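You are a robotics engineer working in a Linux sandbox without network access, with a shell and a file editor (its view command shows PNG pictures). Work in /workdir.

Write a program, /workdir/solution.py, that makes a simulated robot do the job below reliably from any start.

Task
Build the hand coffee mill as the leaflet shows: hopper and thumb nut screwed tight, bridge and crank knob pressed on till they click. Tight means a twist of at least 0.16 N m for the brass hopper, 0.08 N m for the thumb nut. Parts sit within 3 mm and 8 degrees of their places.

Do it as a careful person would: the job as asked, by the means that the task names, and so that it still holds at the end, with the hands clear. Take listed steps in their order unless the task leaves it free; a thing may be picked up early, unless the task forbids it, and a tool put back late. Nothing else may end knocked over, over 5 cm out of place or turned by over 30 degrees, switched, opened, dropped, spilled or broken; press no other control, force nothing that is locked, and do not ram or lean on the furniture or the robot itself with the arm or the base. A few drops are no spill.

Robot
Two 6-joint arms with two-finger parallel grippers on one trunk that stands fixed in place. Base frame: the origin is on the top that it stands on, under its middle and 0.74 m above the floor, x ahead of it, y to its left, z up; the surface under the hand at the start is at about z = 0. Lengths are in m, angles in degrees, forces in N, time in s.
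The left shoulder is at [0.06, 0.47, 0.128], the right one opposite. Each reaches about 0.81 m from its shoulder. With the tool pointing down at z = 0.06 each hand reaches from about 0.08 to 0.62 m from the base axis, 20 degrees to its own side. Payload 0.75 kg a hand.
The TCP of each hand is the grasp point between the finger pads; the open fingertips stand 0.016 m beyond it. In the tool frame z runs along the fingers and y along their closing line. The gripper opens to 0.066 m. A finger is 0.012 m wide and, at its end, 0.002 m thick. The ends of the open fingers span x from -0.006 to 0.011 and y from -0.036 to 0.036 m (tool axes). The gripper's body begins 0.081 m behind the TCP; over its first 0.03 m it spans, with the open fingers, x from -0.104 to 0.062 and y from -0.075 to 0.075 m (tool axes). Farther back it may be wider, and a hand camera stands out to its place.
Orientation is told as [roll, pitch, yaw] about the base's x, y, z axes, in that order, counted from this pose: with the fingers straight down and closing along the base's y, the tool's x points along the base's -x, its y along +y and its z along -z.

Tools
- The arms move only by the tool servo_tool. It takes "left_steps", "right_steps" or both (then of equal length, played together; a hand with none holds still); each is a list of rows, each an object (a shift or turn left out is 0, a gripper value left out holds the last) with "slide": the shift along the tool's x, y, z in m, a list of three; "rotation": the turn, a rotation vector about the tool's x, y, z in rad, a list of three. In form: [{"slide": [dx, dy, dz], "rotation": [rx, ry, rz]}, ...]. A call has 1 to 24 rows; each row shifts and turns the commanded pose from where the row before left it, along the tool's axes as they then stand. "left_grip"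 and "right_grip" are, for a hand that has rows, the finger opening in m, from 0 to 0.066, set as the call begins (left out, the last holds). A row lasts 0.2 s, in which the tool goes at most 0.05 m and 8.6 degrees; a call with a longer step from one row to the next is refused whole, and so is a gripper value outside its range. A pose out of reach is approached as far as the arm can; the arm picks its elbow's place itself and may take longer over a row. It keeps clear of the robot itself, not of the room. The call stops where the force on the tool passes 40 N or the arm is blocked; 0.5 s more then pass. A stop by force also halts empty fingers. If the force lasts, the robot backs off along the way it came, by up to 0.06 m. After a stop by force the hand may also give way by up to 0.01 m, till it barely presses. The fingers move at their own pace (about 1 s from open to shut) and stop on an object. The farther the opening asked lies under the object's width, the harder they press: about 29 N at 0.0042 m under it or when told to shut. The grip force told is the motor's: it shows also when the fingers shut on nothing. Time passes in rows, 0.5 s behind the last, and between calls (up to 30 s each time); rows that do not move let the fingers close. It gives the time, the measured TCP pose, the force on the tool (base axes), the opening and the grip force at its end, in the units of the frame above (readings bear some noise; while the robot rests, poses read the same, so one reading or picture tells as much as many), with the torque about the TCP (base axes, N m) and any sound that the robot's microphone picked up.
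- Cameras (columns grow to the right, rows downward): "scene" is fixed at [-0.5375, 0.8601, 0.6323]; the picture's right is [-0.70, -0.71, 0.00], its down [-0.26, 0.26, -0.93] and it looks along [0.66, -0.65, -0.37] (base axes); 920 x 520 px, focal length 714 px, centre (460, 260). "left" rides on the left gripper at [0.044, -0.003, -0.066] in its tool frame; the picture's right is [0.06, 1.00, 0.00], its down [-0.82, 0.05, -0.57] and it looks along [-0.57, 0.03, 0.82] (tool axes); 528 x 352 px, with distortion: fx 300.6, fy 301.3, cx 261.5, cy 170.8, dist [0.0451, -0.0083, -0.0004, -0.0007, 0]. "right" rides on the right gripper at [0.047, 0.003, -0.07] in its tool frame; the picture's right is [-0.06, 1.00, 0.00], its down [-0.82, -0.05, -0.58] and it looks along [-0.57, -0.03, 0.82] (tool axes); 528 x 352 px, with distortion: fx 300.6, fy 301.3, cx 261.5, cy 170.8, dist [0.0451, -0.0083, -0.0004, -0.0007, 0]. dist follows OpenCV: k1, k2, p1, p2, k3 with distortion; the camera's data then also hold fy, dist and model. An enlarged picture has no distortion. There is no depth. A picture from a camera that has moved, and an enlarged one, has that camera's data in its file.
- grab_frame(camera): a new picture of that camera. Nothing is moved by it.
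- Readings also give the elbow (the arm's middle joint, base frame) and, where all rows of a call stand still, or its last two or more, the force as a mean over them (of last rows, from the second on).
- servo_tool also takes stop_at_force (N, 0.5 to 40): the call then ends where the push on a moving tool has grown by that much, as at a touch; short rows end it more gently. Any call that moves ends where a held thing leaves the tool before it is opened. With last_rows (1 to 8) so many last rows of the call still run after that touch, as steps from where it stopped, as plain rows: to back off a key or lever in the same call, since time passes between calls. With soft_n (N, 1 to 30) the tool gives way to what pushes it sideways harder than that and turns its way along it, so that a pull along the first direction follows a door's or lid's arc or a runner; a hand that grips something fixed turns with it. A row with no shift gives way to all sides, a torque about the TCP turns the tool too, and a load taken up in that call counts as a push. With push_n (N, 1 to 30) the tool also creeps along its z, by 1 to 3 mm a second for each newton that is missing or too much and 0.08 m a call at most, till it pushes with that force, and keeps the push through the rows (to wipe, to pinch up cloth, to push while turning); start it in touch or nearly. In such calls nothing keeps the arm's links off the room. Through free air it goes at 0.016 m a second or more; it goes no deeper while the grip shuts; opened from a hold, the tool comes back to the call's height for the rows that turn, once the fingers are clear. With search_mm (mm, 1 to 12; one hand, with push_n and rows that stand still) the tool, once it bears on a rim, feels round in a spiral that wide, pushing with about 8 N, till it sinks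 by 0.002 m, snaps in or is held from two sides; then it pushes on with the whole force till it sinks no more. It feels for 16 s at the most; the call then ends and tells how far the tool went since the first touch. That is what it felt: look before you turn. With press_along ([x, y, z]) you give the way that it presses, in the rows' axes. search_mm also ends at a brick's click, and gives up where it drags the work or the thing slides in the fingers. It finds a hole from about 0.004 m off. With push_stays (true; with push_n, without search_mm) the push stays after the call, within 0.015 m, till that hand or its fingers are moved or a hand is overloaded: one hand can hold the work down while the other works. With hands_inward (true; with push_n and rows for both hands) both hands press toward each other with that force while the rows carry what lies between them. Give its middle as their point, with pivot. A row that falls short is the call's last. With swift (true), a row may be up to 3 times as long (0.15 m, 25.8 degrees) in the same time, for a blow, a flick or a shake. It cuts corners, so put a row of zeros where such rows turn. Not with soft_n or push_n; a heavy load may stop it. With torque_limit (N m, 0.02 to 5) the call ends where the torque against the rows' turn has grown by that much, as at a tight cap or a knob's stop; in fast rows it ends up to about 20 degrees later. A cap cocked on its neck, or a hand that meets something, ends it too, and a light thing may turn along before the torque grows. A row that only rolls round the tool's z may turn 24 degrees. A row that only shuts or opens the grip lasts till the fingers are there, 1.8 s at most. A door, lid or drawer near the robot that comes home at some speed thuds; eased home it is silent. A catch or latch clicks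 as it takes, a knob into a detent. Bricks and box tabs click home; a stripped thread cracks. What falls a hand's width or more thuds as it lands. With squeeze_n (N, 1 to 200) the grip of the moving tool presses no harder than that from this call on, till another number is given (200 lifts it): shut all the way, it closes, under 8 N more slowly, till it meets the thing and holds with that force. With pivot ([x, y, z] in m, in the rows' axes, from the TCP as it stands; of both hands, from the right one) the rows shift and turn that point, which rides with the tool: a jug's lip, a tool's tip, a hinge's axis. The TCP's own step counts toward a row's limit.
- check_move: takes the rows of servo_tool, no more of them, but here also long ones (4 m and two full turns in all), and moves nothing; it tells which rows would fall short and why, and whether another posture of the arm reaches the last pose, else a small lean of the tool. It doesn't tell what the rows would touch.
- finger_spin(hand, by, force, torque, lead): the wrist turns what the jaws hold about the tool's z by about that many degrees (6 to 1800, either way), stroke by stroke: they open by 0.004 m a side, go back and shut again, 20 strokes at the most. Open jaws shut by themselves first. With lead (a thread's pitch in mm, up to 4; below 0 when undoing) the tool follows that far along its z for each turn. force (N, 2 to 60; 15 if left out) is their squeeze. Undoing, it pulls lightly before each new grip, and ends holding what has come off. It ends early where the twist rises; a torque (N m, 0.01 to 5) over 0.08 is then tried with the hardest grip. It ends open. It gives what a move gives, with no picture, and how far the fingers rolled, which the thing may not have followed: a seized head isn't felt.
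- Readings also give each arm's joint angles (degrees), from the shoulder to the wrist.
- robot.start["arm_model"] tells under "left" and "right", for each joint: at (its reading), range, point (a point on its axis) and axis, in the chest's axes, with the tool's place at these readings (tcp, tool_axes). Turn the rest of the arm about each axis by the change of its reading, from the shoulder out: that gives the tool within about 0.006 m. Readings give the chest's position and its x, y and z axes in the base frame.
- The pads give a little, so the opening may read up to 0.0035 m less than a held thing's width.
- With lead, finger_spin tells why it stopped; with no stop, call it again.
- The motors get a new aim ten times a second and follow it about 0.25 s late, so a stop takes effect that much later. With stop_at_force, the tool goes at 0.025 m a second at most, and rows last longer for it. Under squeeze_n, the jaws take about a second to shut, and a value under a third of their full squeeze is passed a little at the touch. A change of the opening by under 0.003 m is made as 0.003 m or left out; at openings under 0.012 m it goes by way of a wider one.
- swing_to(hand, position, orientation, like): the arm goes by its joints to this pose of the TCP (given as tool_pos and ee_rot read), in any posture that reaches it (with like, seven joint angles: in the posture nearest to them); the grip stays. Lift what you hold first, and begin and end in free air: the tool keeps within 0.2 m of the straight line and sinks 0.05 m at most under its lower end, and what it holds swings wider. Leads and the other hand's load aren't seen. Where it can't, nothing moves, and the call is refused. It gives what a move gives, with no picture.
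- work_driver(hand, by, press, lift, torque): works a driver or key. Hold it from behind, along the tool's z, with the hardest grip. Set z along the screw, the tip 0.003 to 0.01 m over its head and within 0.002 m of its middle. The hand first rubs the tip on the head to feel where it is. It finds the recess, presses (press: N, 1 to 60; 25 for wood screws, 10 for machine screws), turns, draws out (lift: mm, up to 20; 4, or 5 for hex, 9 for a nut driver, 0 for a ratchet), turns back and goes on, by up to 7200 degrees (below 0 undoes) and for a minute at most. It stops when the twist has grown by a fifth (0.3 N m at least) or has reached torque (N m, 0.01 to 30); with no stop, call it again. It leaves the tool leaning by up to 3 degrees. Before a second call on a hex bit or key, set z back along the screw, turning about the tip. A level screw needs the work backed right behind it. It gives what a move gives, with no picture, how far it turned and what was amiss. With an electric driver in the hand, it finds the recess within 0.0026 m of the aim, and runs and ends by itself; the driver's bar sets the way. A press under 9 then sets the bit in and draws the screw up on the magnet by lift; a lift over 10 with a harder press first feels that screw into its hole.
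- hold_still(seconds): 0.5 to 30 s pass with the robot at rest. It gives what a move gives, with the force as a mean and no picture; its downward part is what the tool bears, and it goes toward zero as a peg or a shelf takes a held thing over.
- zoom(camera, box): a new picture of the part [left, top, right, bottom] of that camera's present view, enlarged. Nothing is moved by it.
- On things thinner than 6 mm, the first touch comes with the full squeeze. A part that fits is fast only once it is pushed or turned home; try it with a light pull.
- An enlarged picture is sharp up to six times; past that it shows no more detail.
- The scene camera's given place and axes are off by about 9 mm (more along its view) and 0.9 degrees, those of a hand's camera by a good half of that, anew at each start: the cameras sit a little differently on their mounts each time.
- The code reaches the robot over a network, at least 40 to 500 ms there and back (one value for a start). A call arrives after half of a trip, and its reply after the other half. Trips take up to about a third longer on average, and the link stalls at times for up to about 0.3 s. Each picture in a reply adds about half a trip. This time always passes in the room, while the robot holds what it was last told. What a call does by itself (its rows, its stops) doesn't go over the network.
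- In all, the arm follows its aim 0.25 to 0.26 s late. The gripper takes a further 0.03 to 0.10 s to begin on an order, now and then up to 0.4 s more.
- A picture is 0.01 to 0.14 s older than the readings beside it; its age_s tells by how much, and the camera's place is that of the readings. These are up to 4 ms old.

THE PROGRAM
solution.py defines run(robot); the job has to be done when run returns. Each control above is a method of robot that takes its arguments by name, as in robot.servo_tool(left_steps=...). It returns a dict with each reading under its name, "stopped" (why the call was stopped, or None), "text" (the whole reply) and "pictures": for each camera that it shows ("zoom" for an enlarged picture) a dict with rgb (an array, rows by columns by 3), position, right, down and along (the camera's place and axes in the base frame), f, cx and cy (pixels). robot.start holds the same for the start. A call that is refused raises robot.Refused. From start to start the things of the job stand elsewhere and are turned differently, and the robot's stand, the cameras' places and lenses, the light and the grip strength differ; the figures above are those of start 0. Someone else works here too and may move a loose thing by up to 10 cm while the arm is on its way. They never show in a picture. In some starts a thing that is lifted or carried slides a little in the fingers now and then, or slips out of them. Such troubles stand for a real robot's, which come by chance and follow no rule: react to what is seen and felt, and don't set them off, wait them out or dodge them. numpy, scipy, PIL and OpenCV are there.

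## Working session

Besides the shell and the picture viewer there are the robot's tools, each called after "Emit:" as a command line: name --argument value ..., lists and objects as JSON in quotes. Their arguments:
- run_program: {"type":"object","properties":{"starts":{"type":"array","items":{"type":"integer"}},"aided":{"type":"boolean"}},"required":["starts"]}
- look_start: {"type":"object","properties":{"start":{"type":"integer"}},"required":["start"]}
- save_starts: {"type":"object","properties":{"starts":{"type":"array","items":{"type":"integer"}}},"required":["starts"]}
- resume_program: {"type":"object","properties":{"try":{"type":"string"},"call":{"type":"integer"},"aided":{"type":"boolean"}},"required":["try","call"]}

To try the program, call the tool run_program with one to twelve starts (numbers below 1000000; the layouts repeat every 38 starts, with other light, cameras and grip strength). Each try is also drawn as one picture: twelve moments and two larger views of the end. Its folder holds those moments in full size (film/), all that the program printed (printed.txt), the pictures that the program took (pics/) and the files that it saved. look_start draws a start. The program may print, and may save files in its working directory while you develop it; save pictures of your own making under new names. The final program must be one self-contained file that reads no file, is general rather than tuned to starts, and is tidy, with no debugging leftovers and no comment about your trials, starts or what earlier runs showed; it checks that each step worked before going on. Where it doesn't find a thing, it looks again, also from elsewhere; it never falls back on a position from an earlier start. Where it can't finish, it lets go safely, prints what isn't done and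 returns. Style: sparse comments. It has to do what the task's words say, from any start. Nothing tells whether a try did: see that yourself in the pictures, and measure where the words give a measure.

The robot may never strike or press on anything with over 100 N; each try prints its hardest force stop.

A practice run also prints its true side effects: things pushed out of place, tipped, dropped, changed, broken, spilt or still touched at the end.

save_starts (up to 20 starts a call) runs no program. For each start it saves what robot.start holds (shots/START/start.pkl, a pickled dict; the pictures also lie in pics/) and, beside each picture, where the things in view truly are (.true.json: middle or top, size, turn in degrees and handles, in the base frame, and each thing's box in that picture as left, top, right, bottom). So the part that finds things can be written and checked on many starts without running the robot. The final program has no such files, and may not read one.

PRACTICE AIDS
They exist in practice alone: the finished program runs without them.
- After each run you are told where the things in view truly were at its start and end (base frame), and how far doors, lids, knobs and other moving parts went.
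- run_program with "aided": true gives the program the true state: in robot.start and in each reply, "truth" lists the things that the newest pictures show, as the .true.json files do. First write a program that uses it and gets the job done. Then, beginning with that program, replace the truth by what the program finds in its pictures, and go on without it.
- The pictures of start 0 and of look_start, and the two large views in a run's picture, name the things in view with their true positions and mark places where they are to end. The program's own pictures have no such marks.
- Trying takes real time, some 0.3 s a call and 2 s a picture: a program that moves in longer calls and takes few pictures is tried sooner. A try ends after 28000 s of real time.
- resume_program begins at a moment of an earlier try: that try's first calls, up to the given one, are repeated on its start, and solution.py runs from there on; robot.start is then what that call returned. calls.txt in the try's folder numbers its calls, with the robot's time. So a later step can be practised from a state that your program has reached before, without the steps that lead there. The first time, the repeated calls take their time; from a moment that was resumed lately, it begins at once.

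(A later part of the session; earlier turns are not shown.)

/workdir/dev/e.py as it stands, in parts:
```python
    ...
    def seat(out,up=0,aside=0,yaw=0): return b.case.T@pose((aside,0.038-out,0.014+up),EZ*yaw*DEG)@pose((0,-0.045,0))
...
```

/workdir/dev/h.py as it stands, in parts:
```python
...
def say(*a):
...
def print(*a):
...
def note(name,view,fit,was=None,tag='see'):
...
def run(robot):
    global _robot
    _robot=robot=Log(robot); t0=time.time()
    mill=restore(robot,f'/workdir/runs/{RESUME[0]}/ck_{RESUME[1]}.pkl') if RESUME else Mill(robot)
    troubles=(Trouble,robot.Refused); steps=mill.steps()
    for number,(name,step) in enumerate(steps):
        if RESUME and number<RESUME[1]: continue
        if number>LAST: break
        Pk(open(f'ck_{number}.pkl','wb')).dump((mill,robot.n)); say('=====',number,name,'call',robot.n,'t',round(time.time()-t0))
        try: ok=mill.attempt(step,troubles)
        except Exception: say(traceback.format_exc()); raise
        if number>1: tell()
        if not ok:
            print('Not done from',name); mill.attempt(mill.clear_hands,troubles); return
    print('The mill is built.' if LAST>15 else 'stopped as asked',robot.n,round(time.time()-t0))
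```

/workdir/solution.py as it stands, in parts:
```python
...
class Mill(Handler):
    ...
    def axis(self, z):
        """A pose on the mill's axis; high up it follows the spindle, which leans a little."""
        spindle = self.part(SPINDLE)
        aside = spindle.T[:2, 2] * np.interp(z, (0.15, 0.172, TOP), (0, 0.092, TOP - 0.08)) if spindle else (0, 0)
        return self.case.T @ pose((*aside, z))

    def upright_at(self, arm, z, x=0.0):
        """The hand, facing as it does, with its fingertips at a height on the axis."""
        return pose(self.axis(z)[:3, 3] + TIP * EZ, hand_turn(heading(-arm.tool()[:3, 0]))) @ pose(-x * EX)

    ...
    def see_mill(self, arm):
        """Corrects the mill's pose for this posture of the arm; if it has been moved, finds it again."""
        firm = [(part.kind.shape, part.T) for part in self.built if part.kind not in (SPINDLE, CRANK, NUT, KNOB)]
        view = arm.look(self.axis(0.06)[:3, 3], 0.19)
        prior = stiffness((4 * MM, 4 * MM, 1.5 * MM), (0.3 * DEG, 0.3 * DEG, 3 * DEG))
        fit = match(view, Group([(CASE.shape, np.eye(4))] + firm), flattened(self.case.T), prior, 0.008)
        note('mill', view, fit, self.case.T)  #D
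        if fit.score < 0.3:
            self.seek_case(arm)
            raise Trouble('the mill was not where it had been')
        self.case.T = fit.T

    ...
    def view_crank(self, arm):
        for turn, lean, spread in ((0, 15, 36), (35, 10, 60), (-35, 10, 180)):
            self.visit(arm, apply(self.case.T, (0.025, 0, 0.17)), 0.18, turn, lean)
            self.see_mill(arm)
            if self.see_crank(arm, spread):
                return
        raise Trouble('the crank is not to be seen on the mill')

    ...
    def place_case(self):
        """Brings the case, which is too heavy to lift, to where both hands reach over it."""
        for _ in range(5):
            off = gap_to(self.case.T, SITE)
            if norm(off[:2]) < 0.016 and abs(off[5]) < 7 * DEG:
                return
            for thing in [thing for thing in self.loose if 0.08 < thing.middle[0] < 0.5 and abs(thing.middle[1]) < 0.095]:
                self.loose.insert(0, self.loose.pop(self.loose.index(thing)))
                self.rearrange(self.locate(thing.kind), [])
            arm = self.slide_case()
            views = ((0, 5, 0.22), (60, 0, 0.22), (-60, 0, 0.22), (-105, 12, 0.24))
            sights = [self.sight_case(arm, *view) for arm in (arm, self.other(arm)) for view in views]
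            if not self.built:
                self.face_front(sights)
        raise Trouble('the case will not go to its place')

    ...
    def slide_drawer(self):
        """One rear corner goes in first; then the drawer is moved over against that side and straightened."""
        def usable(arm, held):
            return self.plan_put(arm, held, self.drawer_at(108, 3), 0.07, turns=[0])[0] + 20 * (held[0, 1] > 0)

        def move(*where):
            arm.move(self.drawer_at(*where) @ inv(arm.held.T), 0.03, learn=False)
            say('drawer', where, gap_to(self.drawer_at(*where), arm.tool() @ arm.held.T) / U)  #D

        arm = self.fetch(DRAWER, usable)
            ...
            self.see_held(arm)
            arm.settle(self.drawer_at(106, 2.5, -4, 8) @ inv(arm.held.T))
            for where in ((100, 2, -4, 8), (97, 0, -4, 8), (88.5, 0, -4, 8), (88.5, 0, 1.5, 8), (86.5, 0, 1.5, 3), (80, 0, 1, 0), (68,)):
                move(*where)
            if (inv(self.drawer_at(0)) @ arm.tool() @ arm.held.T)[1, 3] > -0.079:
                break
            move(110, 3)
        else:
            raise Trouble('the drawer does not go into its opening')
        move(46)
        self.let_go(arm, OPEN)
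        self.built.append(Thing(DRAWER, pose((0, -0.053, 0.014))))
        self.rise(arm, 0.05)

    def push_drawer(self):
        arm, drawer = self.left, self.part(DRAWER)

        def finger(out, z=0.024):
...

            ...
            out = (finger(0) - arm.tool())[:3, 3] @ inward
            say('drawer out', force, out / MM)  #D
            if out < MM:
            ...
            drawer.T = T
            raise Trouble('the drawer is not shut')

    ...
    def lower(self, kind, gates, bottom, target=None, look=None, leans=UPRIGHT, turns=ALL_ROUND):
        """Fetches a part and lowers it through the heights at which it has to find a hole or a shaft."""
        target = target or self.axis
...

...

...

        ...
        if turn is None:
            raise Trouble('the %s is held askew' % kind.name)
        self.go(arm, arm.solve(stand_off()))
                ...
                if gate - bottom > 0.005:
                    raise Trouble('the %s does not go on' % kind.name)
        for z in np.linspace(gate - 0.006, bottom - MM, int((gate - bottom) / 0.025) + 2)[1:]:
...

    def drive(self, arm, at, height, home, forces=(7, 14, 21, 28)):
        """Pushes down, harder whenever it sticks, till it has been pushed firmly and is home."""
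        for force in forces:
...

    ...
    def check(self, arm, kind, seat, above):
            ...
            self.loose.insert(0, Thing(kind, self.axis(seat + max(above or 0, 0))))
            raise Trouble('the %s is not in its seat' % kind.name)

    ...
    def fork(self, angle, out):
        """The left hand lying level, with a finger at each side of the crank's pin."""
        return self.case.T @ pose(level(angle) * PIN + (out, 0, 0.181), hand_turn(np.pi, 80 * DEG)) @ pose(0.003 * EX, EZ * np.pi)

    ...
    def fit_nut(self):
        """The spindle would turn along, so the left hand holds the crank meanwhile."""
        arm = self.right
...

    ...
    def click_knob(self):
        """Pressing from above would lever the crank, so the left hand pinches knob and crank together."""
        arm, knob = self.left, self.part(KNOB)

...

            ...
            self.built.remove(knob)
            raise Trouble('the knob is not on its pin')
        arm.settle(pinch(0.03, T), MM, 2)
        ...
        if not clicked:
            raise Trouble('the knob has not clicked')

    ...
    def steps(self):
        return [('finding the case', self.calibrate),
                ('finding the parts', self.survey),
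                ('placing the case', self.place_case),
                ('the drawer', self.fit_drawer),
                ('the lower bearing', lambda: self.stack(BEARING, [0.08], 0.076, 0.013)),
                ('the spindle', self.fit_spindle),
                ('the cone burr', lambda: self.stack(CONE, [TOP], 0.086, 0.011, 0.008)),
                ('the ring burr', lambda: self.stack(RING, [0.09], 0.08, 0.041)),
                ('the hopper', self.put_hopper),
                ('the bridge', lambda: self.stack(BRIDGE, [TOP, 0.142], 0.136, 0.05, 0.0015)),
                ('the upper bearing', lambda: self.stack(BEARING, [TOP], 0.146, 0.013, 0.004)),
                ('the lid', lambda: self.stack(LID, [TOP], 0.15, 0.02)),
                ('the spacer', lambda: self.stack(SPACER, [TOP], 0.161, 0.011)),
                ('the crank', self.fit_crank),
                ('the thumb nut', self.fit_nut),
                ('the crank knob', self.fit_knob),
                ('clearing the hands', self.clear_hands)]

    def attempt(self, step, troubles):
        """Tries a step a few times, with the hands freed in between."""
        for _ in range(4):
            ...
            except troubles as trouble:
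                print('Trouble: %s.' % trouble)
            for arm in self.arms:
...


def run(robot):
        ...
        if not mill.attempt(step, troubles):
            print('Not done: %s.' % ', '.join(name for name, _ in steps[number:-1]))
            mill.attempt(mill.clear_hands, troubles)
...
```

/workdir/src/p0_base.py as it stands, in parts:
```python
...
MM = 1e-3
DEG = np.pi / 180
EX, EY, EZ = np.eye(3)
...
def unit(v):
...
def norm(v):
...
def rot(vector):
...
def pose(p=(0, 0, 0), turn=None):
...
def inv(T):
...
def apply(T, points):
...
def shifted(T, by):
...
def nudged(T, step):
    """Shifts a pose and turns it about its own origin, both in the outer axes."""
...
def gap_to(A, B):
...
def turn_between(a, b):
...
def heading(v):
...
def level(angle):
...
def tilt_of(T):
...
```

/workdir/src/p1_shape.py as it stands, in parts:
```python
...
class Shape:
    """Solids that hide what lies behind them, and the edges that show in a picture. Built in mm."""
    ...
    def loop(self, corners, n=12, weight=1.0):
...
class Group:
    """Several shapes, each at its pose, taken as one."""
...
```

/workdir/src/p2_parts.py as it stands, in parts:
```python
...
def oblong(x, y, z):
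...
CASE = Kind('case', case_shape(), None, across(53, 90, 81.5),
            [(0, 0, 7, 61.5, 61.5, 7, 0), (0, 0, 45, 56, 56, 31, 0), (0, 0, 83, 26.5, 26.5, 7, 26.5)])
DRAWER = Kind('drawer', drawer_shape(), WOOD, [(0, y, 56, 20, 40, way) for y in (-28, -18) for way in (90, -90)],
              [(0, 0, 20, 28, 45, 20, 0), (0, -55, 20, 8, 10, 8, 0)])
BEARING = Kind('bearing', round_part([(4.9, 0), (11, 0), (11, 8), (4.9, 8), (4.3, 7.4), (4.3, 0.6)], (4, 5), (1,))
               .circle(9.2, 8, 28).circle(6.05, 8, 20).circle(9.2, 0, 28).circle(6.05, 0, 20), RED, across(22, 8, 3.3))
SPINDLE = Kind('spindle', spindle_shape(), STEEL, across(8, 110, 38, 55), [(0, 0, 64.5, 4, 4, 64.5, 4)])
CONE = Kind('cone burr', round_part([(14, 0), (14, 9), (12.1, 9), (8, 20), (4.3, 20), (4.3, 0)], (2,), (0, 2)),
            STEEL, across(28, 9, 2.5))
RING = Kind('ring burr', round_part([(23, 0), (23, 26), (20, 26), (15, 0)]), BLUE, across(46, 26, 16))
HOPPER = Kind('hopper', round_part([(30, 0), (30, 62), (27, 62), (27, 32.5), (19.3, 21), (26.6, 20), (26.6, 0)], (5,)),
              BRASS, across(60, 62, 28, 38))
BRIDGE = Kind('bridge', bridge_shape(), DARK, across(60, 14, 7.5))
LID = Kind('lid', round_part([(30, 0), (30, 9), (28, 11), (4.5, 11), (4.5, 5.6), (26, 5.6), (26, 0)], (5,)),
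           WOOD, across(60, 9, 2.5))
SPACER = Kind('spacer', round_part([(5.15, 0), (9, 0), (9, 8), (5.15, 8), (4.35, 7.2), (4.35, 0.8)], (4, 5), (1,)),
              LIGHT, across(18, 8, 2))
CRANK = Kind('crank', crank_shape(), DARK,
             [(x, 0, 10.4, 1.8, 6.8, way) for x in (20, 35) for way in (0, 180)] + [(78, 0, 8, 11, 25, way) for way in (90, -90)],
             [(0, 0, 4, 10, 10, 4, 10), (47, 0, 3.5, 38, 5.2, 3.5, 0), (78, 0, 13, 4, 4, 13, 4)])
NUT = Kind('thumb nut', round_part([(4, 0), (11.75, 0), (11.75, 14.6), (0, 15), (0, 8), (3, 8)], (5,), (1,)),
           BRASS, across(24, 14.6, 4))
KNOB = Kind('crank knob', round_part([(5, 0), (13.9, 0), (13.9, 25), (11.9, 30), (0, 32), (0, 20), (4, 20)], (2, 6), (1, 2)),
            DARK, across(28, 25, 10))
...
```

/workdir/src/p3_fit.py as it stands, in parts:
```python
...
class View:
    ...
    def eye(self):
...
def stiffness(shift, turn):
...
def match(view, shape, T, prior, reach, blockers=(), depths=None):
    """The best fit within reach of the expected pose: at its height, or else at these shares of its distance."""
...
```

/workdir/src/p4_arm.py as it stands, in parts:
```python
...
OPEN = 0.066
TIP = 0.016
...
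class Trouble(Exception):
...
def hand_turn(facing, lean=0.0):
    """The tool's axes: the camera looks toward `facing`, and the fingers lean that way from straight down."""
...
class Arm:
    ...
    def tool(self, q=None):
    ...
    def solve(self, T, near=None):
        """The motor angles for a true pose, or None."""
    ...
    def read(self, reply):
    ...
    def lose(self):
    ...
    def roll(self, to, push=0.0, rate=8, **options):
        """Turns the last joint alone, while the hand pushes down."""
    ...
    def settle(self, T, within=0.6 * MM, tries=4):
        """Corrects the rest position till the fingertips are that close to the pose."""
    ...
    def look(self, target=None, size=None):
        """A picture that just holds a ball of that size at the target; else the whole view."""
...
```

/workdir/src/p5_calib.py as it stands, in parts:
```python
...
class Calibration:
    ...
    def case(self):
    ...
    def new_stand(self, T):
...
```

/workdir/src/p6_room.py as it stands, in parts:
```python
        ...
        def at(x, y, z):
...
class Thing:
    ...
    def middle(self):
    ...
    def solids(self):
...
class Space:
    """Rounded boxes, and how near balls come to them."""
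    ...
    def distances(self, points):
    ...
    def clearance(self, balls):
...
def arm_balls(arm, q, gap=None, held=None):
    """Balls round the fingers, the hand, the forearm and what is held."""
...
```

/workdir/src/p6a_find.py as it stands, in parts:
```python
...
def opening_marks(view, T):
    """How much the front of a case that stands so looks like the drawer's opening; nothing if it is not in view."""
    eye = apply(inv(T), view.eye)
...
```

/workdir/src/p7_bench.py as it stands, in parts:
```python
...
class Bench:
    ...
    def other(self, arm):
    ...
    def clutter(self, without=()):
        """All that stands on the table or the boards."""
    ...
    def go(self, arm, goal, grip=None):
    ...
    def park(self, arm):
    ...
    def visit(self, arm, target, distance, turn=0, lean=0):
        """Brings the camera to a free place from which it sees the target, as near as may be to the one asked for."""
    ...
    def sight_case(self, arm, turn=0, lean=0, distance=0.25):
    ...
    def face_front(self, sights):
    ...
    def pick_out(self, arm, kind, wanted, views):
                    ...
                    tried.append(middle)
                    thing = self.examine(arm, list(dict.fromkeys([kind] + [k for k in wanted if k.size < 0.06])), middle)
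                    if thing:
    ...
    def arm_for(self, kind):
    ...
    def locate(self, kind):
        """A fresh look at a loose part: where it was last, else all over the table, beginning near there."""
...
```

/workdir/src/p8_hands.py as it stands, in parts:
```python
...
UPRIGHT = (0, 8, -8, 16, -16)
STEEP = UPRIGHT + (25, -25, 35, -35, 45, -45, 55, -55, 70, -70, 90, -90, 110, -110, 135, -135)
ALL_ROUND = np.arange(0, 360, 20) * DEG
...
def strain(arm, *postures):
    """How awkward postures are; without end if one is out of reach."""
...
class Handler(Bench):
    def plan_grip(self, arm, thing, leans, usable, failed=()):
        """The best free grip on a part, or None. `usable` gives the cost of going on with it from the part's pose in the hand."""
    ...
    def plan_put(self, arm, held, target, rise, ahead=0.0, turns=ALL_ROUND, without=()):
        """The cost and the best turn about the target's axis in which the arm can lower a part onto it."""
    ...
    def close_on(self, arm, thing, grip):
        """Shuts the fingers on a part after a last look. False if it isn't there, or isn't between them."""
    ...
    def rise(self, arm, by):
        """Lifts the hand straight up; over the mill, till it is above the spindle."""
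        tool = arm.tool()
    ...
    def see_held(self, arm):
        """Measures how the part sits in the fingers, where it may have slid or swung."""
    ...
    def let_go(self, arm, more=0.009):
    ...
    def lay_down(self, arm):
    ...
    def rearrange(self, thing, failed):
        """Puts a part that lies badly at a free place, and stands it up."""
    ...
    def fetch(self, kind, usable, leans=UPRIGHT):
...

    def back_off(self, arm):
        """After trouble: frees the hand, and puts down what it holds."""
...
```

```bash
cd /workdir && python3 - <<'E'
def sub(f,a,b,n=1):
    s=open(f).read(); assert s.count(a)>=1,(f,a); open(f,'w').write(s.replace(a,b) if n==0 else s.replace(a,b,n))
sub('src/p7_bench.py',"list(dict.fromkeys([kind] + [k for k in wanted if k.size < 0.06]))","list(dict.fromkeys([kind] + wanted))")
f='src/p8_hands.py'
s=open(f).read(); i=s.index("    def back_off(")
open(f,'w').write(s[:i]+'''    def note_fall(self, thing):
        if thing.kind is not CASE:
            self.loose.insert(0, Thing(thing.kind, pose((thing.middle - thing.kind.middle) * (1, 1, 0))))

    def back_off(self, arm):
        """After trouble: frees the hand, and puts down what it holds."""
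        arm.busy = False
        if arm.held and (arm.held.kind is CASE or arm.gap < min(grip[2] for grip in arm.held.kind.grips) * MM - 4 * MM):
            arm.lose()
        if arm.dropped:
            self.note_fall(arm.dropped)
            arm.dropped = None
        if arm.parked:
            return
        if not arm.held:
            arm.grip(arm.gap + 0.012)
        if arm.tool()[2, 2] > -0.5:
            arm.move(arm.tool() @ pose(-0.045 * EZ), 0.05, learn=False)
        elif self.space(arm).clearance(arm_balls(arm, arm.q, held=arm.held)) < 0.012:
            self.rise(arm, 0.025)
        if arm.held:
            self.lay_down(arm)
''')
E
cat > src/p9_mill.py <<'E'


# ---------------------------------------------------------------- building the mill

SITE = pose((0.195, 0, 0), EZ * 90 * DEG)
TOP = 0.1885
PIN = 0.078
NUDGES = [(x * MM, y * MM, 0) for x, y in ((0, 0), (0, 0), (1.3, 0), (-1.3, 0), (0, 1.3), (0, -1.3), (0, 0))]
TWISTS = [(0, 0, a * DEG) for a in (0, 20, -20, 10, -10, 30, -30)]
FORCES = (7, 14, 21, 28, 33, 38)


def flattened(T):
    return pose(T[:3, 3] * (1, 1, 0), EZ * heading(T[:3, 0]))


def between(A, B, count):
    return [nudged(A, gap_to(A, B) * share) for share in np.linspace(0, 1, count + 1)[1:]]


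class Mill(Handler):
    fresh = None  # the part that has been let go on the mill and is not yet known to be home

    def part(self, kind):
        return next((part for part in self.built if part.kind is kind), None)

    def axis(self, z):
        """A pose on the mill's axis; high up it follows the spindle, which leans a little."""
        spindle = self.part(SPINDLE)
        aside = spindle.T[:2, 2] * np.interp(z, (0.15, 0.172, TOP), (0, 0.092, TOP - 0.08)) if spindle else (0, 0)
        return self.case.T @ pose((*aside, z))

    def upright_at(self, arm, z, x=0.0):
        """The hand, facing as it does, with its fingertips at a height on the axis."""
        return pose(self.axis(z)[:3, 3] + TIP * EZ, hand_turn(heading(-arm.tool()[:3, 0]))) @ pose(-x * EX)

    def tips_height(self, arm):
        return apply(inv(self.case.T) @ arm.tool(), (0.004, 0, TIP))[2]

    def set_on(self, kind, T):
        self.fresh = Thing(kind, T)
        self.built.append(self.fresh)

    def release(self, arm, more=0.009):
        self.set_on(arm.held.kind, inv(self.case.T) @ arm.tool() @ arm.held.T)
        self.let_go(arm, more)

    def disown(self, why):
        """The newest part is not where it belongs, so it counts as loose again."""
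        part, self.fresh = self.built.pop(), None
        self.loose.insert(0, Thing(part.kind, self.case.T @ part.T))
        raise Trouble('the %s %s' % (part.kind.name, why))

    def note_fall(self, thing):
        T = inv(self.case.T) @ thing.T
        if thing.kind is not CASE and norm(T[:2, 3]) < 4 * MM and T[2, 3] < (TOP if self.part(SPINDLE) else 0.095):
            self.set_on(thing.kind, T)
        else:
            super().note_fall(thing)

    # ------------------------------------------------------------ looking at the mill

    def see_mill(self, arm):
        """Corrects the mill's pose for this posture of the arm, if enough of it shows; finds it again if it has moved."""
        firm = [(part.kind.shape, part.T) for part in self.built if part.kind not in (SPINDLE, CRANK, NUT, KNOB) and part is not self.fresh]
        view = arm.look(self.axis(0.06)[:3, 3], 0.19)
        prior = stiffness((4 * MM, 4 * MM, 1.5 * MM), (0.3 * DEG, 0.3 * DEG, 3 * DEG))
        fit = match(view, Group([(CASE.shape, np.eye(4))] + firm), flattened(self.case.T), prior, 0.008)
        note('mill', view, fit, self.case.T)  #D
        if fit.count < 70:
            return
        if fit.score < 0.35 or norm(gap_to(fit.T, self.case.T)[:2]) > 6 * MM:
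            if arm.held:
                self.park(arm)
            self.sight_case(self.other(arm) if arm.held else arm)
            raise Trouble('the mill was not where it had been')
        self.case.T = fit.T

    def see_part(self, arm, part, starts, prior, reach, middle, size):
        view = arm.look(apply(self.case.T @ part.T, middle), size)
        others = [(thing.kind.shape, thing.T) for thing, own in zip(self.mill(), [None] + self.built) if own is not part]
        fit = max((match(view, part.kind.shape, self.case.T @ start, prior, reach, others) for start in starts),
                  key=lambda fit: fit.score * min(fit.count, 40))
        note(part.kind.name, view, fit, self.case.T @ part.T, 'built')  #D
        return fit.score * (fit.count > 15), inv(self.case.T) @ fit.T

    def see_spindle(self, arm):
        spindle = self.part(SPINDLE)
        prior = stiffness((3 * MM, 3 * MM, 0.5 * MM), (1.5 * DEG, 1.5 * DEG, DEG))
        score, T = self.see_part(arm, spindle, [spindle.T], prior, 0.006, (0, 0, 0.115), 0.06)
        if score > 0.3:
            turn = rot(turn_between(EZ, apply(T, SPINDLE.height * EZ) - 0.08 * EZ))
            spindle.T = pose(0.08 * EZ, turn) @ pose(-0.0205 * EZ)

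    def see_crank(self, arm, spread=8):
        crank = self.part(CRANK)
        starts = [crank.T @ pose(turn=EZ * a * DEG) for a in range(-spread, spread + 1, 4 if spread < 10 else 6)]
        prior = stiffness((1.5 * MM, 1.5 * MM, MM), (3 * DEG, 3 * DEG, 10 * DEG))
        score, T = self.see_part(arm, crank, starts, prior, 0.003, (0.04, 0, 0.008), 0.13 + 0.001 * spread)
        if score > 0.35:
            crank.T = T
        return score > 0.35

    def view_crank(self, arm):
        for turn, lean, spread in ((0, 15, 36), (35, 10, 60), (-35, 10, 180)):
            self.visit(arm, apply(self.case.T, (0.025, 0, 0.17)), 0.18, turn, lean)
            self.see_mill(arm)
            if self.see_crank(arm, spread):
                return
        raise Trouble('the crank is not to be seen on the mill')

    def seen_above(self, arm, seat):
        """How far above its seat the newest part is seen; it is given up if it is not on the axis."""
        part = self.fresh
        heights = [part.T[2, 3], seat, seat + 0.005]
        for turn in (0, 40):
            self.visit(arm, self.axis(heights[0] + part.kind.height / 2)[:3, 3], 0.19, turn, 8)
            self.see_mill(arm)
            starts = [pose(z * EZ, EZ * heading(part.T[:3, 0])) for z in heights]
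            score, T = self.see_part(arm, part, starts, stiffness(3 * MM, 3 * DEG), 0.004, part.kind.middle, part.kind.size + 0.02)
            if score > 0.35 and norm(T[:2, 3]) < 3.5 * MM and tilt_of(T) < 8 * DEG:
                part.T = T
                return T[2, 3] - seat
        self.disown('is not in its seat')

    # ------------------------------------------------------------ the case and the drawer

    def place_case(self):
        """Brings the case, which is too heavy to lift, to where both hands reach over it."""
        for _ in range(12):
            if self.at_site():
                views = ((0, 5, 0.22), (60, 0, 0.22), (-60, 0, 0.22), (-105, 12, 0.24))
                self.face_front([self.sight_case(arm, *view) for arm in self.arms[::-1] for view in views])
                if self.at_site(1.3):
                    return
            for thing in [thing for thing in self.loose if 0.08 < thing.middle[0] < 0.5 and abs(thing.middle[1]) < 0.095]:
                self.loose.insert(0, self.loose.pop(self.loose.index(thing)))
                self.rearrange(self.locate(thing.kind), [])
            self.slide_case(min(self.arms, key=lambda arm: norm(self.case.middle - arm.shoulder)))
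        raise Trouble('the case will not go to its place')

    def at_site(self, slack=1.0):
        off = gap_to(self.case.T, SITE) / slack
        return norm(off[:2]) < 0.014 and abs(off[5]) < 8 * DEG

    def next_stands(self):
        """Where to drag the case, best first. The fingers can only turn it while it slides, so that may take several legs."""
        here = flattened(self.case.T)
        needed = gap_to(here, SITE)[5]
        space = Space(self.clutter([self.case]) + [board.solids[0] for board in self.boards])
        rim = np.vstack([Shape().loop(oblong(half, half, z), 10).points for half, z in ((62, 5), (56, 30), (56, 60))] + [CASE.shape.corners[:8]])

        def stand(place, share):
            most = min(norm(here[:2, 3] - place) * 8, 70 * DEG)
            return pose((*place, 0), EZ * (heading(here[:3, 0]) + share * np.clip(needed, -most, most)))

        def cost(T):
            room = np.array([space.distances(apply(step, rim)).min() for step in between(here, T, 8)])
            off = gap_to(T, SITE)
            legs = abs(off[5]) / (60 * DEG) + (norm(off[:2]) > MM) * 0.2 + (abs(off[5]) > max(8 * norm(off[:2]), 6 * DEG))
            return legs + np.maximum(0.008 - room, 0).mean() / MM - 8 * min(room[-1], 0.025) + 2 * abs(T[0, 3] - here[0, 3])

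        places = [SITE[:2, 3]] + list(product((0.195, 0.24, 0.28, 0.33), np.arange(-0.06, 0.05, 0.012)))
        places = [place for place in places if norm(here[:2, 3] - place) > 0.01]
        return [min((stand(place, share) for place in places), key=cost) for share in (1, 0.5, 0)], cost

    def slide_case(self, arm):
        def usable(arm, held):
            postures, path = [arm.solve(self.case.T @ inv(held))], between(self.case.T, goal, 6)
            for T in path:
                postures.append(arm.solve(T @ inv(held), postures[-1]) if arm.room(postures[-1]) > 0 else None)
            return strain(arm, *postures) + 15 * abs((path[2] @ inv(held))[1, 1])

        self.sight_case(arm)
        stands, cost = self.next_stands()
        for goal in sorted(stands, key=cost):
            grip = self.plan_grip(arm, self.case, UPRIGHT + (25,), usable)
            if grip:
                break
        if not grip or not self.close_on(arm, self.case, grip):
            return
        held, first = arm.held.T, self.case.T
        try:
            for _ in range(2):
                off = gap_to(flattened(arm.tool() @ held), goal)
                say('slide', off / U)  #D
                if norm(off[:2]) > 5 * MM:
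                    arm.move(shifted(goal, EZ * (arm.tool() @ held)[2, 3]) @ inv(held), 0.06,
                             force=7 * EZ + 2 * unit(off[:3]) * min(norm(off[:3]) / 0.015, 1))
        finally:
            last = flattened(arm.tool() @ held)
            self.case.T = last @ pose(turn=EZ * gap_to(last, first)[5] * 0.45)
            self.calibration.new_stand(self.case.T)
        self.let_go(arm, OPEN)
        self.rise(arm, 0.04)
        self.sight_case(arm)
        say('  slid', gap_to(last, self.case.T) / U)  #D

    def drawer_at(self, out, up=0.0, aside=0.0, yaw=0.0):
        return self.case.T @ pose(np.array([aside, 38 - out, 14 + up]) * MM, EZ * yaw * DEG) @ pose(-0.045 * EY)

    def pusher(self, out, z=0.024):
        """The left hand with its fingers behind the drawer's knob."""
        return self.case.T @ pose((0, -0.0782 - out, z + TIP), hand_turn(90 * DEG))

    def face_opening(self):
        self.park(self.right)
        self.go(self.left, self.left.solve(self.pusher(0.06, 0.085)), OPEN)
        self.see_mill(self.left)

    def slide_drawer(self):
        """One rear corner goes in first; then the drawer is moved over against that side and straightened."""
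        def usable(arm, held):
            return self.plan_put(arm, held, self.drawer_at(108, 3), 0.07, turns=[0])[0] + 20 * (held[0, 1] > 0)

        def move(*where):
            arm.move(self.drawer_at(*where) @ inv(arm.held.T), 0.03, learn=False)
            say('drawer', where, gap_to(self.drawer_at(*where), arm.tool() @ arm.held.T) / U)  #D
            return (inv(self.drawer_at(*where)) @ arm.tool() @ arm.held.T)[1, 3] > -0.009

        self.face_opening()
        arm = self.fetch(DRAWER, usable)
        self.go(arm, arm.solve(self.drawer_at(112, 12) @ inv(arm.held.T)))
        for _ in range(3):
            self.see_held(arm)
            arm.settle(self.drawer_at(106, 2.5, -4, 8) @ inv(arm.held.T))
            way_in = ((100, 2, -4, 8), (97, 0, -4, 8), (88.5, 0, -4, 8), (88.5, 0, 1.5, 8), (86.5, 0, 1.5, 3), (80, 0, 1, 0), (66,), (46,))
            if all(move(*where) for where in way_in):
                self.release(arm, OPEN)
                return self.rise(arm, 0.05)
            move(112, 3)
        raise Trouble('the drawer does not go into its opening')

    def push_drawer(self):
        arm, drawer = self.left, self.fresh
        self.face_opening()
        arm.move(self.pusher(0.07), 0.06, 0)
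        arm.settle(self.pusher(0.065), MM, 2)
        arm.move(self.pusher(0.002), 0.04, learn=False)
        inward = self.case.T[:3, 1]
        for force in (1, 3, 5):
            arm.move(self.pusher(-0.001), 0.03, force=inward * force)
            out = (self.pusher(0) - arm.tool())[:3, 3] @ inward
            say('drawer out', force, out / MM)  #D
            if out < 0.5 * MM:
                break
        arm.move(self.pusher(out + 0.02), 0.05, learn=False)
        self.rise(arm, 0.07)
        drawer.T = pose((0, -0.0065, 0.014))
        self.visit(arm, apply(self.case.T, (0, -0.05, 0.035)), 0.2, -105, 12)
        self.see_mill(arm)
        starts = [shifted(drawer.T, -EY * out) for out in (0, 0.004, 0.01, 0.02)]
        score, T = self.see_part(arm, drawer, starts, stiffness((MM, 5 * MM, MM), DEG), 0.003, (0, -0.055, 0.02), 0.09)
        marks = opening_marks(arm.look(self.case.middle, 0.2), self.case.T)
        say('  opening', np.array(marks))  #D
        if marks and marks[0] > 0.6:
            drawer.T = pose((0, -0.11, 0))
            self.disown('is not in the case')
        if score > 0.35 and T[1, 3] < -0.009:
            raise Trouble('the drawer is not shut')

    def fit_drawer(self):
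        if not self.fresh:
            self.slide_drawer()
        self.push_drawer()

    # ------------------------------------------------------------ the parts on the axis

    def lower(self, kind, gates, bottom, target=None, look=None, leans=UPRIGHT, turns=ALL_ROUND):
        """Fetches a part and lowers it through the heights at which it has to find a hole or a shaft."""
        target = target or self.axis
        on_spindle = self.part(SPINDLE) is not None
        start = max(gates[0][0], TOP if on_spindle else 0.092) + 0.012
        ahead = 0.9 * kind.radius + 0.002 if gates[0][0] >= TOP else 0.0

        def plan(arm, held):
            return self.plan_put(arm, held, target(bottom), start - bottom, ahead, turns, [self.case])

        def hand(z, x=0.0, y=0.0, twist=0.0):
            return target(z) @ pose((x, y, 0), EZ * (turn + twist)) @ inv(arm.held.T)

        def height():
            return (inv(target(0)) @ arm.tool() @ arm.held.T)[2, 3]

        def stand_off():
            return shifted(hand(start), -ahead * hand(start)[:3, 0] * (1, 1, 0))

        def look_again(high):
            self.see_mill(arm)
            self.see_held(arm)
            if high and ahead:
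                (look or self.see_spindle)(arm)

        arm = self.fetch(kind, lambda arm, held: plan(arm, held)[0], leans)
        if look:
            self.view_crank(arm)
        turn = plan(arm, arm.held.T)[1]
        if turn is None:
            raise Trouble('the %s is held askew' % kind.name)
        self.go(arm, arm.solve(stand_off()))
        look_again(True)
        arm.move(hand(start - 0.005), 0.04)
        for gate, tries in gates:
            for count, nudge in enumerate(tries):
                if count and not any(nudge):
                    arm.move(hand(start if gate >= TOP else gate + 0.006), 0.04, learn=False)
                    if gate >= TOP:
                        arm.move(stand_off(), 0.04)
                    look_again(gate >= TOP)
                elif count:
                    arm.move(hand(gate + 0.004, *tries[count - 1]), 0.04, learn=False)
                free = gate == gates[0][0]
                arm.move(hand(gate + 0.003, *nudge), 0.04, learn=free)
                if free:
                    arm.settle(hand(gate + 0.003, *nudge))
                say('over', gate, gap_to(hand(gate), arm.tool()) / U)  #D
                arm.move(hand(gate - 0.006, *nudge), 0.03, learn=False)
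                say('gate', gate, count, (height() - gate) / MM)  #D
                if height() < gate - (1.6 if tries is NUDGES else 3.5) * MM:
                    break
            else:
                if gate - bottom > 0.005:
                    raise Trouble('the %s does not go on' % kind.name)
        for z in np.linspace(gate - 0.006, bottom - MM, int((gate - bottom) / 0.025) + 2)[1:]:
            arm.move(hand(z), 0.04, learn=False)
            say('down', z, (height() - z) / MM)  #D
            if height() > z + 0.005:
                break
        return arm, hand, height

    def drive(self, arm, at, above, home, forces):
        """Pushes down, harder whenever it sticks, till it has been pushed firmly and is home."""
        for force in forces:
            for _ in range(12):
                before = above()
                arm.move(at(before - 0.003), 0.02, force=-EZ * force)
                say('push', force, above() / MM, arm.force, arm.clicked or '')  #D
                if above() < -0.008:
                    return
                if before - above() < 1.2 * MM:
                    break
            if force > 20 and home() or arm.force > 33:
                return

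    def come_over(self, arm, z, gap):
        """Brings the empty hand, from wherever it is, to a height on the axis."""
        if norm((arm.tool() - self.axis(0))[:2, 3]) > 0.012:
            self.park(self.other(arm)) if not self.other(arm).busy else None
            over = pose(self.axis(0.205 + TIP)[:3, 3], hand_turn(heading(self.case.middle - arm.shoulder)))
            self.go(arm, arm.solve(over), max(gap, 0.02))
            self.see_mill(arm)
            arm.settle(self.upright_at(arm, 0.2, 0.004))
        arm.move(self.upright_at(arm, z, 0.004), 0.05, learn=False)

    def press(self, arm, seat, top, gap, forces=FORCES):
        """Presses the newest part with the fingertips, `top` above its foot, and gives how far above its seat it stays."""
        part = self.fresh
        z = part.T[2, 3] + top + 0.006
        self.come_over(arm, z + 0.003, gap)
        arm.move(self.upright_at(arm, z, 0.004), 0.05, gap)
        arm.settle(self.upright_at(arm, z, 0.004), 0.7 * MM, 3)
        arm.clicked = False

        def above():
            return self.tips_height(arm) - top - seat

        self.drive(arm, lambda by: self.upright_at(arm, seat + top + by, 0.004), above,
                   lambda: arm.clicked if part.kind is BRIDGE else above() < 0.8 * MM, forces)
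        result = above()
        say('pressed', part.kind.name, result / MM)  #D
        part.T = pose(EZ * (seat + max(result, 0)), EZ * heading(part.T[:3, 0]))
        self.rise(arm, 0.02)
        return result

    def press_home(self, seat, top, gap, forces=FORCES):
        """Presses till the newest part is felt or seen at its seat."""
        part, arm = self.fresh, self.arm_for(self.fresh.kind)
        if abs(self.press(arm, seat, top, gap, forces)) > 1.6 * MM and self.seen_above(arm, seat) > 1.6 * MM:
            raise Trouble('the %s is not right down' % part.kind.name)
        part.T[2, 3] = seat

    def stack(self, kind, gates, seat, gap, drop=0.0):
        if not self.fresh:
            self.release(self.lower(kind, [(gate, NUDGES) for gate in gates], seat + drop)[0])
        self.press_home(seat, kind.height, gap)

    def fit_spindle(self):
        """The fingers start it straight; when they slip, the palm takes over."""
        if not self.fresh:
            arm, hand, height = self.lower(SPINDLE, [(0.084, NUDGES)], 0.079, leans=STEEP[:11])
            self.drive(arm, lambda by: hand(0.0595 + by), lambda: height() - 0.0595, lambda: height() < 0.066, FORCES)
            self.release(arm, 0.006)
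        self.press_home(0.0595, 0.032, 0.013)

    def screw(self, arm, rest, home, pitch, tips, opening, limit, tight, step):
        """Turns the newest part clockwise stroke by stroke with the last joint, till the twist stays above `tight`."""
        way, push = -arm.sign, 2.5
        self.come_over(arm, rest + tips, opening)
        for stroke in range(int((rest - home) / pitch * 1.125) + 5):
            z = max(rest - stroke * pitch / 1.125, home) + tips
            self.let_go(arm, opening - arm.gap)
            arm.settle(self.upright_at(arm, z), 0.8 * MM, 3)
            arm.roll(-way * 160 * DEG)
            arm.settle(self.upright_at(arm, z), 0.8 * MM, 3)
            arm.grip(0)
            if arm.gap < 2 * self.fresh.kind.radius - 4 * MM:
                break
            stopped = arm.roll(way * 160 * DEG, push, torque_limit=limit)
            say('stroke', stroke, stopped, arm.q[5] / DEG, arm.twist, arm.gap / MM, gap_to(self.upright_at(arm, z), arm.tool())[:3] / MM)  #D
            for _ in range(int(100 / step) if stopped else 0):
                if way * arm.q[5] > 168 * DEG:
                    break
                arm.roll(arm.q[5] + way * step * DEG, push)
                say('  twist', arm.q[5] / DEG, arm.twist, arm.gap / MM)  #D
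                if arm.twist > tight:
                    return True
        return False

    def fit_hopper(self):
        arm = self.left
        if not self.fresh:
            self.lower(HOPPER, [(0.09, NUDGES)], 0.086)
            self.release(arm, OPEN)
        tight = self.screw(arm, 0.086, 0.08, 3 * MM, 0.03, OPEN, 0.2, 0.36, 2.5)
        self.let_go(arm, OPEN)
        self.rise(arm, 0.02)
        if self.seen_above(arm, 0.08) > 1.8 * MM or not tight:
            raise Trouble('the hopper is not screwed down')
        self.fresh.T = pose(0.08 * EZ)

    def fit_crank(self):
        if not self.fresh:
            self.release(self.lower(CRANK, [(TOP, NUDGES), (0.178, TWISTS)], 0.169, turns=[0])[0])
            self.rise(self.right, 0.03)
        self.press_home(0.169, 0.008, 0.013, FORCES[:3])

    def fork(self, angle, out):
        """The left hand lying level, with a finger at each side of the crank's pin."""
        return self.case.T @ pose(level(angle) * PIN + (out, 0, 0.181), hand_turn(np.pi, 80 * DEG)) @ pose(0.003 * EX, EZ * np.pi)

    def hold_crank(self):
        arm, crank = self.left, self.part(CRANK)
        self.view_crank(arm)
        angle = heading(crank.T[:3, 0])
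        self.go(arm, arm.solve(self.fork(angle, 0.047)), 0.03)
        arm.settle(self.fork(angle, 0.04), MM, 2)
        arm.move(self.fork(angle, 0.007), 0.04)
        arm.grip(0.014)
        arm.busy = True
        for share in np.linspace(1, 0, int(abs(angle) / (15 * DEG)) + 2)[1:]:
            arm.move(self.fork(angle * share, 0.007), 0.04, learn=False)
        crank.T = pose(turn=-angle * EZ) @ crank.T

    def fit_nut(self):
        """The spindle would turn along, so the left hand holds the crank meanwhile."""
        arm = self.right
        self.hold_crank()
        if not self.fresh:
            self.lower(NUT, [(TOP, NUDGES)], 0.184)
            self.release(arm)
        tight = self.screw(arm, 0.184, 0.1785, MM, 0.004, 0.034, 0.15, 0.19, 4)
        arm.roll(arm.q[5] + arm.sign * 14 * DEG, 1)
        self.let_go(arm, 0.011)
        self.press_home(0.1785, NUT.height, 0.008, (5,))
        self.back_off(self.left)
        if not tight:
            raise Trouble('the thumb nut is not tight')

    def pin(self, z):
        return self.case.T @ self.part(CRANK).T @ pose((PIN, 0, z - 0.169))

    def click_knob(self):
        """Pressing from above would lever the crank, so the left hand pinches knob and crank together."""
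        arm, knob = self.left, self.fresh

        def pinch(out, T):
            turn = self.case.T[:3, :3] @ hand_turn(np.pi, 88 * DEG) @ rot(-EZ * 90 * DEG)
            return pose(apply(self.case.T @ T, 0.0115 * EZ), turn) @ pose((-0.003, 0, -0.006 - out))

        self.view_crank(arm)
        knob.T = inv(self.case.T) @ self.pin(0.178)
        self.go(arm, arm.solve(pinch(0.045, knob.T)), OPEN)
        score, T = self.see_part(arm, knob, [knob.T], stiffness(3 * MM, 3 * DEG), 0.008, KNOB.middle, 0.07)
        if score < 0.35:
            knob.T[2, 3] = 0
            self.disown('is not on its pin')
        arm.settle(pinch(0.03, T), MM, 2)
        arm.move(pinch(0, T), 0.04)
        arm.settle(pinch(0, T), 0.7 * MM, 3)
        arm.clicked = False
        arm.grip(0)
        arm.grip(None)
        say('pinch', arm.gap / MM, arm.clicked)  #D
        clicked = arm.clicked
        knob.T = pose(turn=-heading(T[:3, 3]) * EZ) @ T
        if abs(heading(T[:3, 3])) > 2 * DEG:
            arm.move(shifted(arm.tool(), self.case.T[:3, :3] @ (knob.T - T)[:3, 3]), 0.03, learn=False)
        self.let_go(arm, OPEN)
        self.back_off(arm)
        if not clicked:
            raise Trouble('the knob has not clicked')

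    def fit_knob(self):
        if not self.fresh:
            arm = self.lower(KNOB, [(0.195, NUDGES)], 0.178, self.pin, self.see_crank, STEEP[:7])[0]
            self.release(arm)
            arm.move(arm.tool() @ pose(-0.03 * EZ), 0.05, learn=False)
        self.click_knob()

    def clear_hands(self):
        for arm in self.arms:
            self.park(arm)

    def steps(self):
        return [('finding the case', self.calibrate),
                ('finding the parts', self.survey),
                ('placing the case', self.place_case),
                ('the drawer', self.fit_drawer),
                ('the lower bearing', lambda: self.stack(BEARING, [0.08], 0.076, 0.013)),
                ('the spindle', self.fit_spindle),
                ('the cone burr', lambda: self.stack(CONE, [TOP], 0.086, 0.011, 0.008)),
                ('the ring burr', lambda: self.stack(RING, [0.09], 0.08, 0.041)),
                ('the hopper', self.fit_hopper),
                ('the bridge', lambda: self.stack(BRIDGE, [TOP, 0.142], 0.136, 0.05, 0.0015)),
                ('the upper bearing', lambda: self.stack(BEARING, [TOP], 0.146, 0.013, 0.004)),
                ('the lid', lambda: self.stack(LID, [TOP], 0.15, 0.02)),
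                ('the spacer', lambda: self.stack(SPACER, [TOP], 0.161, 0.011)),
                ('the crank', self.fit_crank),
                ('the thumb nut', self.fit_nut),
                ('the crank knob', self.fit_knob),
                ('clearing the hands', self.clear_hands)]

    def attempt(self, step, troubles):
        """Tries a step a few times, with the hands freed in between."""
        for _ in range(4):
            try:
                step()
                self.fresh = None
                return True
            except troubles as trouble:
                print('Trouble: %s.' % trouble)
            for arm in self.arms:
                try:
                    self.back_off(arm)
                except troubles as trouble:
                    print('Trouble: %s.' % trouble)
        return False


def run(robot):
    mill, troubles = Mill(robot), (Trouble, robot.Refused)
    steps = mill.steps()
    for number, (_, step) in enumerate(steps):
        if not mill.attempt(step, troubles):
            print('Not done: %s.' % ', '.join(name for name, _ in steps[number:-1]))
            mill.attempt(mill.clear_hands, troubles)
            return
    print('The mill is built.')
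E
python3 dev/build.py 99 && echo ok
```

```text
ok
```

Emit:
run_program --starts '[2,14,7,25]' --aided true

```text
start 2: the program ran to its end; ended at 2302 s after 1160 calls; force stops 1, the hardest at 40 N; side effects: none; picture: runs/041_start2/film.png
truly, at the start (base frame, m): mill case middle [0.337, -0.027, 0.045], turned -166.0 degrees; grounds drawer middle [0.287, 0.38, 0.029], turned -54.0 degrees; ball bearing middle [0.109, 0.156, 0.004], turned 152.0 degrees; ball bearing middle [0.165, 0.167, 0.004], turned 108.0 degrees; spindle middle [0.445, 0.345, 0.074], turned -90.0 degrees; cone burr middle [0.372, 0.266, 0.019], turned -52.0 degrees; ring burr middle [0.469, 0.12, 0.019], turned -144.0 degrees; hopper lid middle [0.111, -0.322, 0.006], turned -52.0 degrees; spacer middle [0.197, -0.321, 0.004], turned 99.0 degrees; crank middle [0.326, -0.339, 0.022], turned -69.0 degrees; brass hopper middle [0.493, 0.231, 0.04], turned -153.0 degrees; bearing bridge middle [0.201, -0.212, 0.008], turned -78.0 degrees; thumb nut middle [0.503, -0.265, 0.017], turned -167.0 degrees; crank knob middle [0.417, -0.148, 0.016], turned -120.0 degrees; crank board middle [0.369, -0.313, 0.008], turned -89.0 degrees; burr board middle [0.36, 0.26, 0.017], turned -90.0 degrees
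truly, at the end (base frame, m): mill case middle [0.197, -0.004, 0.045], turned 93.0 degrees; spindle middle [0.197, -0.004, 0.124], turned -164.0 degrees; cone burr middle [0.198, -0.004, 0.096], turned -66.0 degrees; ring burr middle [0.198, -0.004, 0.093], turned -159.0 degrees; hopper lid middle [0.198, -0.003, 0.156], turned -128.0 degrees; spacer middle [0.197, -0.003, 0.166], turned 105.0 degrees; crank middle [0.074, -0.17, 0.008], turned -21.0 degrees; brass hopper middle [0.197, -0.004, 0.111], turned 170.0 degrees; bearing bridge middle [0.197, -0.004, 0.144], turned -130.0 degrees; thumb nut middle [0.503, -0.265, 0.017], turned -167.0 degrees; crank knob middle [0.417, -0.148, 0.016], turned -120.0 degrees; crank board middle [0.369, -0.313, 0.008], turned -89.0 degrees; burr board middle [0.36, 0.26, 0.017], turned -90.0 degrees; mill leaflet middle [0.632, -0.27, 0.133], turned -90.0 degrees
Trouble: the right arm stopped in row 11 (right hand): the held thing left the tool.
Trouble: the left arm stopped in row 4 (left hand): the force on the tool passed its limit at 40 N (the readings are from after the stop).
Trouble: the bearing is not right down.
Trouble: the crank cannot be gripped where it lies.
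Trouble: the crank could not be taken.
Trouble: the crank could not be taken.
Trouble: the crank could not be taken.
Not done from the crank

start 14: the program ran to its end; ended at 1638 s after 873 calls; force stops 1, the hardest at 41 N; side effects: none; picture: runs/041_start14/film.png
truly, at the start (base frame, m): mill case middle [0.332, -0.009, 0.045], turned 43.0 degrees; grounds drawer middle [0.245, 0.271, 0.029], turned -90.0 degrees; ball bearing middle [0.173, 0.213, 0.004], turned 102.0 degrees; ball bearing middle [0.225, 0.183, 0.013], turned -171.0 degrees; spindle middle [0.445, 0.348, 0.074], turned -90.0 degrees; cone burr middle [0.479, 0.391, 0.019], turned 158.0 degrees; ring burr middle [0.496, 0.234, 0.022], turned 116.0 degrees; hopper lid middle [0.27, -0.262, 0.015], turned 105.0 degrees; spacer middle [0.081, -0.3, 0.004], turned -41.0 degrees; crank middle [0.336, -0.197, 0.022], turned 2.0 degrees; brass hopper middle [0.403, 0.252, 0.04], turned -73.0 degrees; bearing bridge middle [0.159, -0.158, 0.007], turned 100.0 degrees; thumb nut middle [0.363, -0.305, 0.017], turned 18.0 degrees; crank knob middle [0.42, -0.382, 0.025], turned 144.0 degrees; crank board middle [0.371, -0.256, 0.008], turned -87.0 degrees; burr board middle [0.359, 0.263, 0.017], turned -90.0 degrees
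truly, at the end (base frame, m): mill case middle [0.203, -0.002, 0.045], turned 84.0 degrees; grounds drawer middle [0.22, -0.004, 0.034], turned 84.0 degrees; ring burr middle [0.203, -0.002, 0.093], turned 80.0 degrees; hopper lid middle [0.204, -0.002, 0.156], turned 154.0 degrees; spacer middle [0.204, -0.001, 0.165], turned -84.0 degrees; crank middle [0.208, 0.037, 0.181], turned 83.0 degrees; brass hopper middle [0.203, -0.002, 0.111], turned -106.0 degrees; bearing bridge middle [0.203, -0.002, 0.143], turned 163.0 degrees; thumb nut middle [0.203, -0.001, 0.186], turned -58.0 degrees; crank knob middle [0.214, 0.077, 0.19], turned 9.0 degrees; burr board middle [0.359, 0.263, 0.017], turned -90.0 degrees; crank board middle [0.371, -0.256, 0.008], turned -87.0 degrees; mill leaflet middle [0.63, -0.275, 0.133], turned -90.0 degrees
Trouble: the left arm stopped in row 2 (left hand): the force on the tool passed its limit at 41 N (the readings are from after the stop).
The mill is built. 873 2402

start 7: the program ran to its end; ended at 1438 s after 803 calls; force stops 0; side effects: none; picture: runs/041_start7/film.png
truly, at the start (base frame, m): mill case middle [0.416, -0.017, 0.045], turned 96.0 degrees; grounds drawer middle [0.213, 0.367, 0.028], turned 161.0 degrees; ball bearing middle [0.133, 0.129, 0.004], turned 12.0 degrees; ball bearing middle [0.175, 0.146, 0.004], turned 98.0 degrees; spindle middle [0.445, 0.345, 0.074], turned -90.0 degrees; cone burr middle [0.32, 0.132, 0.019], turned 44.0 degrees; ring burr middle [0.451, 0.164, 0.022], turned -170.0 degrees; hopper lid middle [0.122, -0.221, 0.006], turned -88.0 degrees; spacer middle [0.245, -0.394, 0.013], turned -112.0 degrees; crank middle [0.401, -0.234, 0.026],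 turned 74.0 degrees; brass hopper middle [0.51, 0.396, 0.036], turned 59.0 degrees; bearing bridge middle [0.298, -0.276, 0.016], turned 140.0 degrees; thumb nut middle [0.387, -0.332, 0.017], turned 18.0 degrees; crank knob middle [0.321, -0.424, 0.025], turned -140.0 degrees; crank board middle [0.366, -0.295, 0.008], turned -89.0 degrees; burr board middle [0.36, 0.26, 0.017], turned -90.0 degrees
truly, at the end (base frame, m): mill case middle [0.32, -0.031, 0.045], turned 76.0 degrees; grounds drawer middle [0.213, 0.367, 0.028], turned 161.0 degrees; ball bearing middle [0.133, 0.129, 0.004], turned 12.0 degrees; ball bearing middle [0.175, 0.146, 0.004], turned 98.0 degrees; spindle middle [0.445, 0.345, 0.074], turned -90.0 degrees; cone burr middle [0.32, 0.132, 0.019], turned 44.0 degrees; ring burr middle [0.451, 0.164, 0.022], turned -170.0 degrees; hopper lid middle [0.122, -0.221, 0.006], turned -88.0 degrees; spacer middle [0.245, -0.394, 0.013], turned -112.0 degrees; crank middle [0.401, -0.234, 0.026], turned 74.0 degrees; brass hopper middle [0.51, 0.396, 0.036], turned 59.0 degrees; bearing bridge middle [0.298, -0.276, 0.016], turned 140.0 degrees; thumb nut middle [0.387, -0.332, 0.017], turned 18.0 degrees; crank knob middle [0.321, -0.424, 0.025], turned -140.0 degrees; crank board middle [0.366, -0.295, 0.008], turned -89.0 degrees; burr board middle [0.36, 0.26, 0.017], turned -90.0 degrees
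Trouble: the case will not go to its place.
Trouble: the case will not go to its place.
Trouble: the case will not go to its place.
Trouble: the right arm stopped in row 9 (right hand): the held thing left the tool.
Not done from placing the case

start 25: the program ran to its end; ended at 466 s after 243 calls; force stops 0; side effects: none; picture: runs/041_start25/film.png
truly, at the start (base frame, m): mill case middle [0.336, -0.012, 0.045], turned 118.0 degrees; grounds drawer middle [0.194, 0.28, 0.025], turned 84.0 degrees; ball bearing middle [0.238, 0.212, 0.013], turned -29.0 degrees; ball bearing middle [0.305, 0.249, 0.013], turned -13.0 degrees; cone burr middle [0.369, 0.266, 0.019], turned 77.0 degrees; ring burr middle [0.509, 0.116, 0.02], turned -111.0 degrees; hopper lid middle [0.296, -0.354, 0.015], turned -123.0 degrees; spacer middle [0.242, -0.263, 0.013], turned 134.0 degrees; crank middle [0.372, -0.269, 0.022], turned -169.0 degrees; brass hopper middle [0.37, 0.142, 0.04], turned -138.0 degrees; bearing bridge middle [0.09, -0.208, 0.007], turned -35.0 degrees; thumb nut middle [0.46, -0.327, 0.017], turned 62.0 degrees; crank knob middle [0.403, -0.332, 0.025], turned 176.0 degrees; crank board middle [0.367, -0.332, 0.008], turned -95.0 degrees; burr board middle [0.375, 0.245, 0.017], turned -88.0 degrees; mill leaflet middle [0.63, -0.275, 0.133], turned -90.0 degrees
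truly, at the end (base frame, m): mill case middle [0.188, 0.004, 0.045], turned 87.0 degrees; ball bearing middle [0.188, 0.003, 0.08], turned -40.0 degrees; ball bearing middle [0.305, 0.249, 0.013], turned -13.0 degrees; spindle middle [0.457, 0.333, 0.074], turned -88.0 degrees; cone burr middle [0.369, 0.266, 0.019], turned 77.0 degrees; ring burr middle [0.509, 0.116, 0.02], turned -111.0 degrees; hopper lid middle [0.296, -0.354, 0.015], turned -123.0 degrees; spacer middle [0.242, -0.263, 0.013], turned 134.0 degrees; crank middle [0.372, -0.269, 0.022], turned -169.0 degrees; brass hopper middle [0.37, 0.142, 0.04], turned -138.0 degrees; bearing bridge middle [0.09, -0.208, 0.007], turned -35.0 degrees; thumb nut middle [0.46, -0.327, 0.017], turned 62.0 degrees; crank knob middle [0.403, -0.332, 0.025], turned 176.0 degrees; crank board middle [0.367, -0.332, 0.008], turned -95.0 degrees; burr board middle [0.375, 0.245, 0.017], turned -88.0 degrees; mill leaflet middle [0.63, -0.275, 0.133], turned -90.0 degrees
Trouble: the left arm has no free way.
Trouble: the left arm has no free way.
Trouble: the left arm has no free way.
Trouble: the left arm has no free way.
Not done from the spindle
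```

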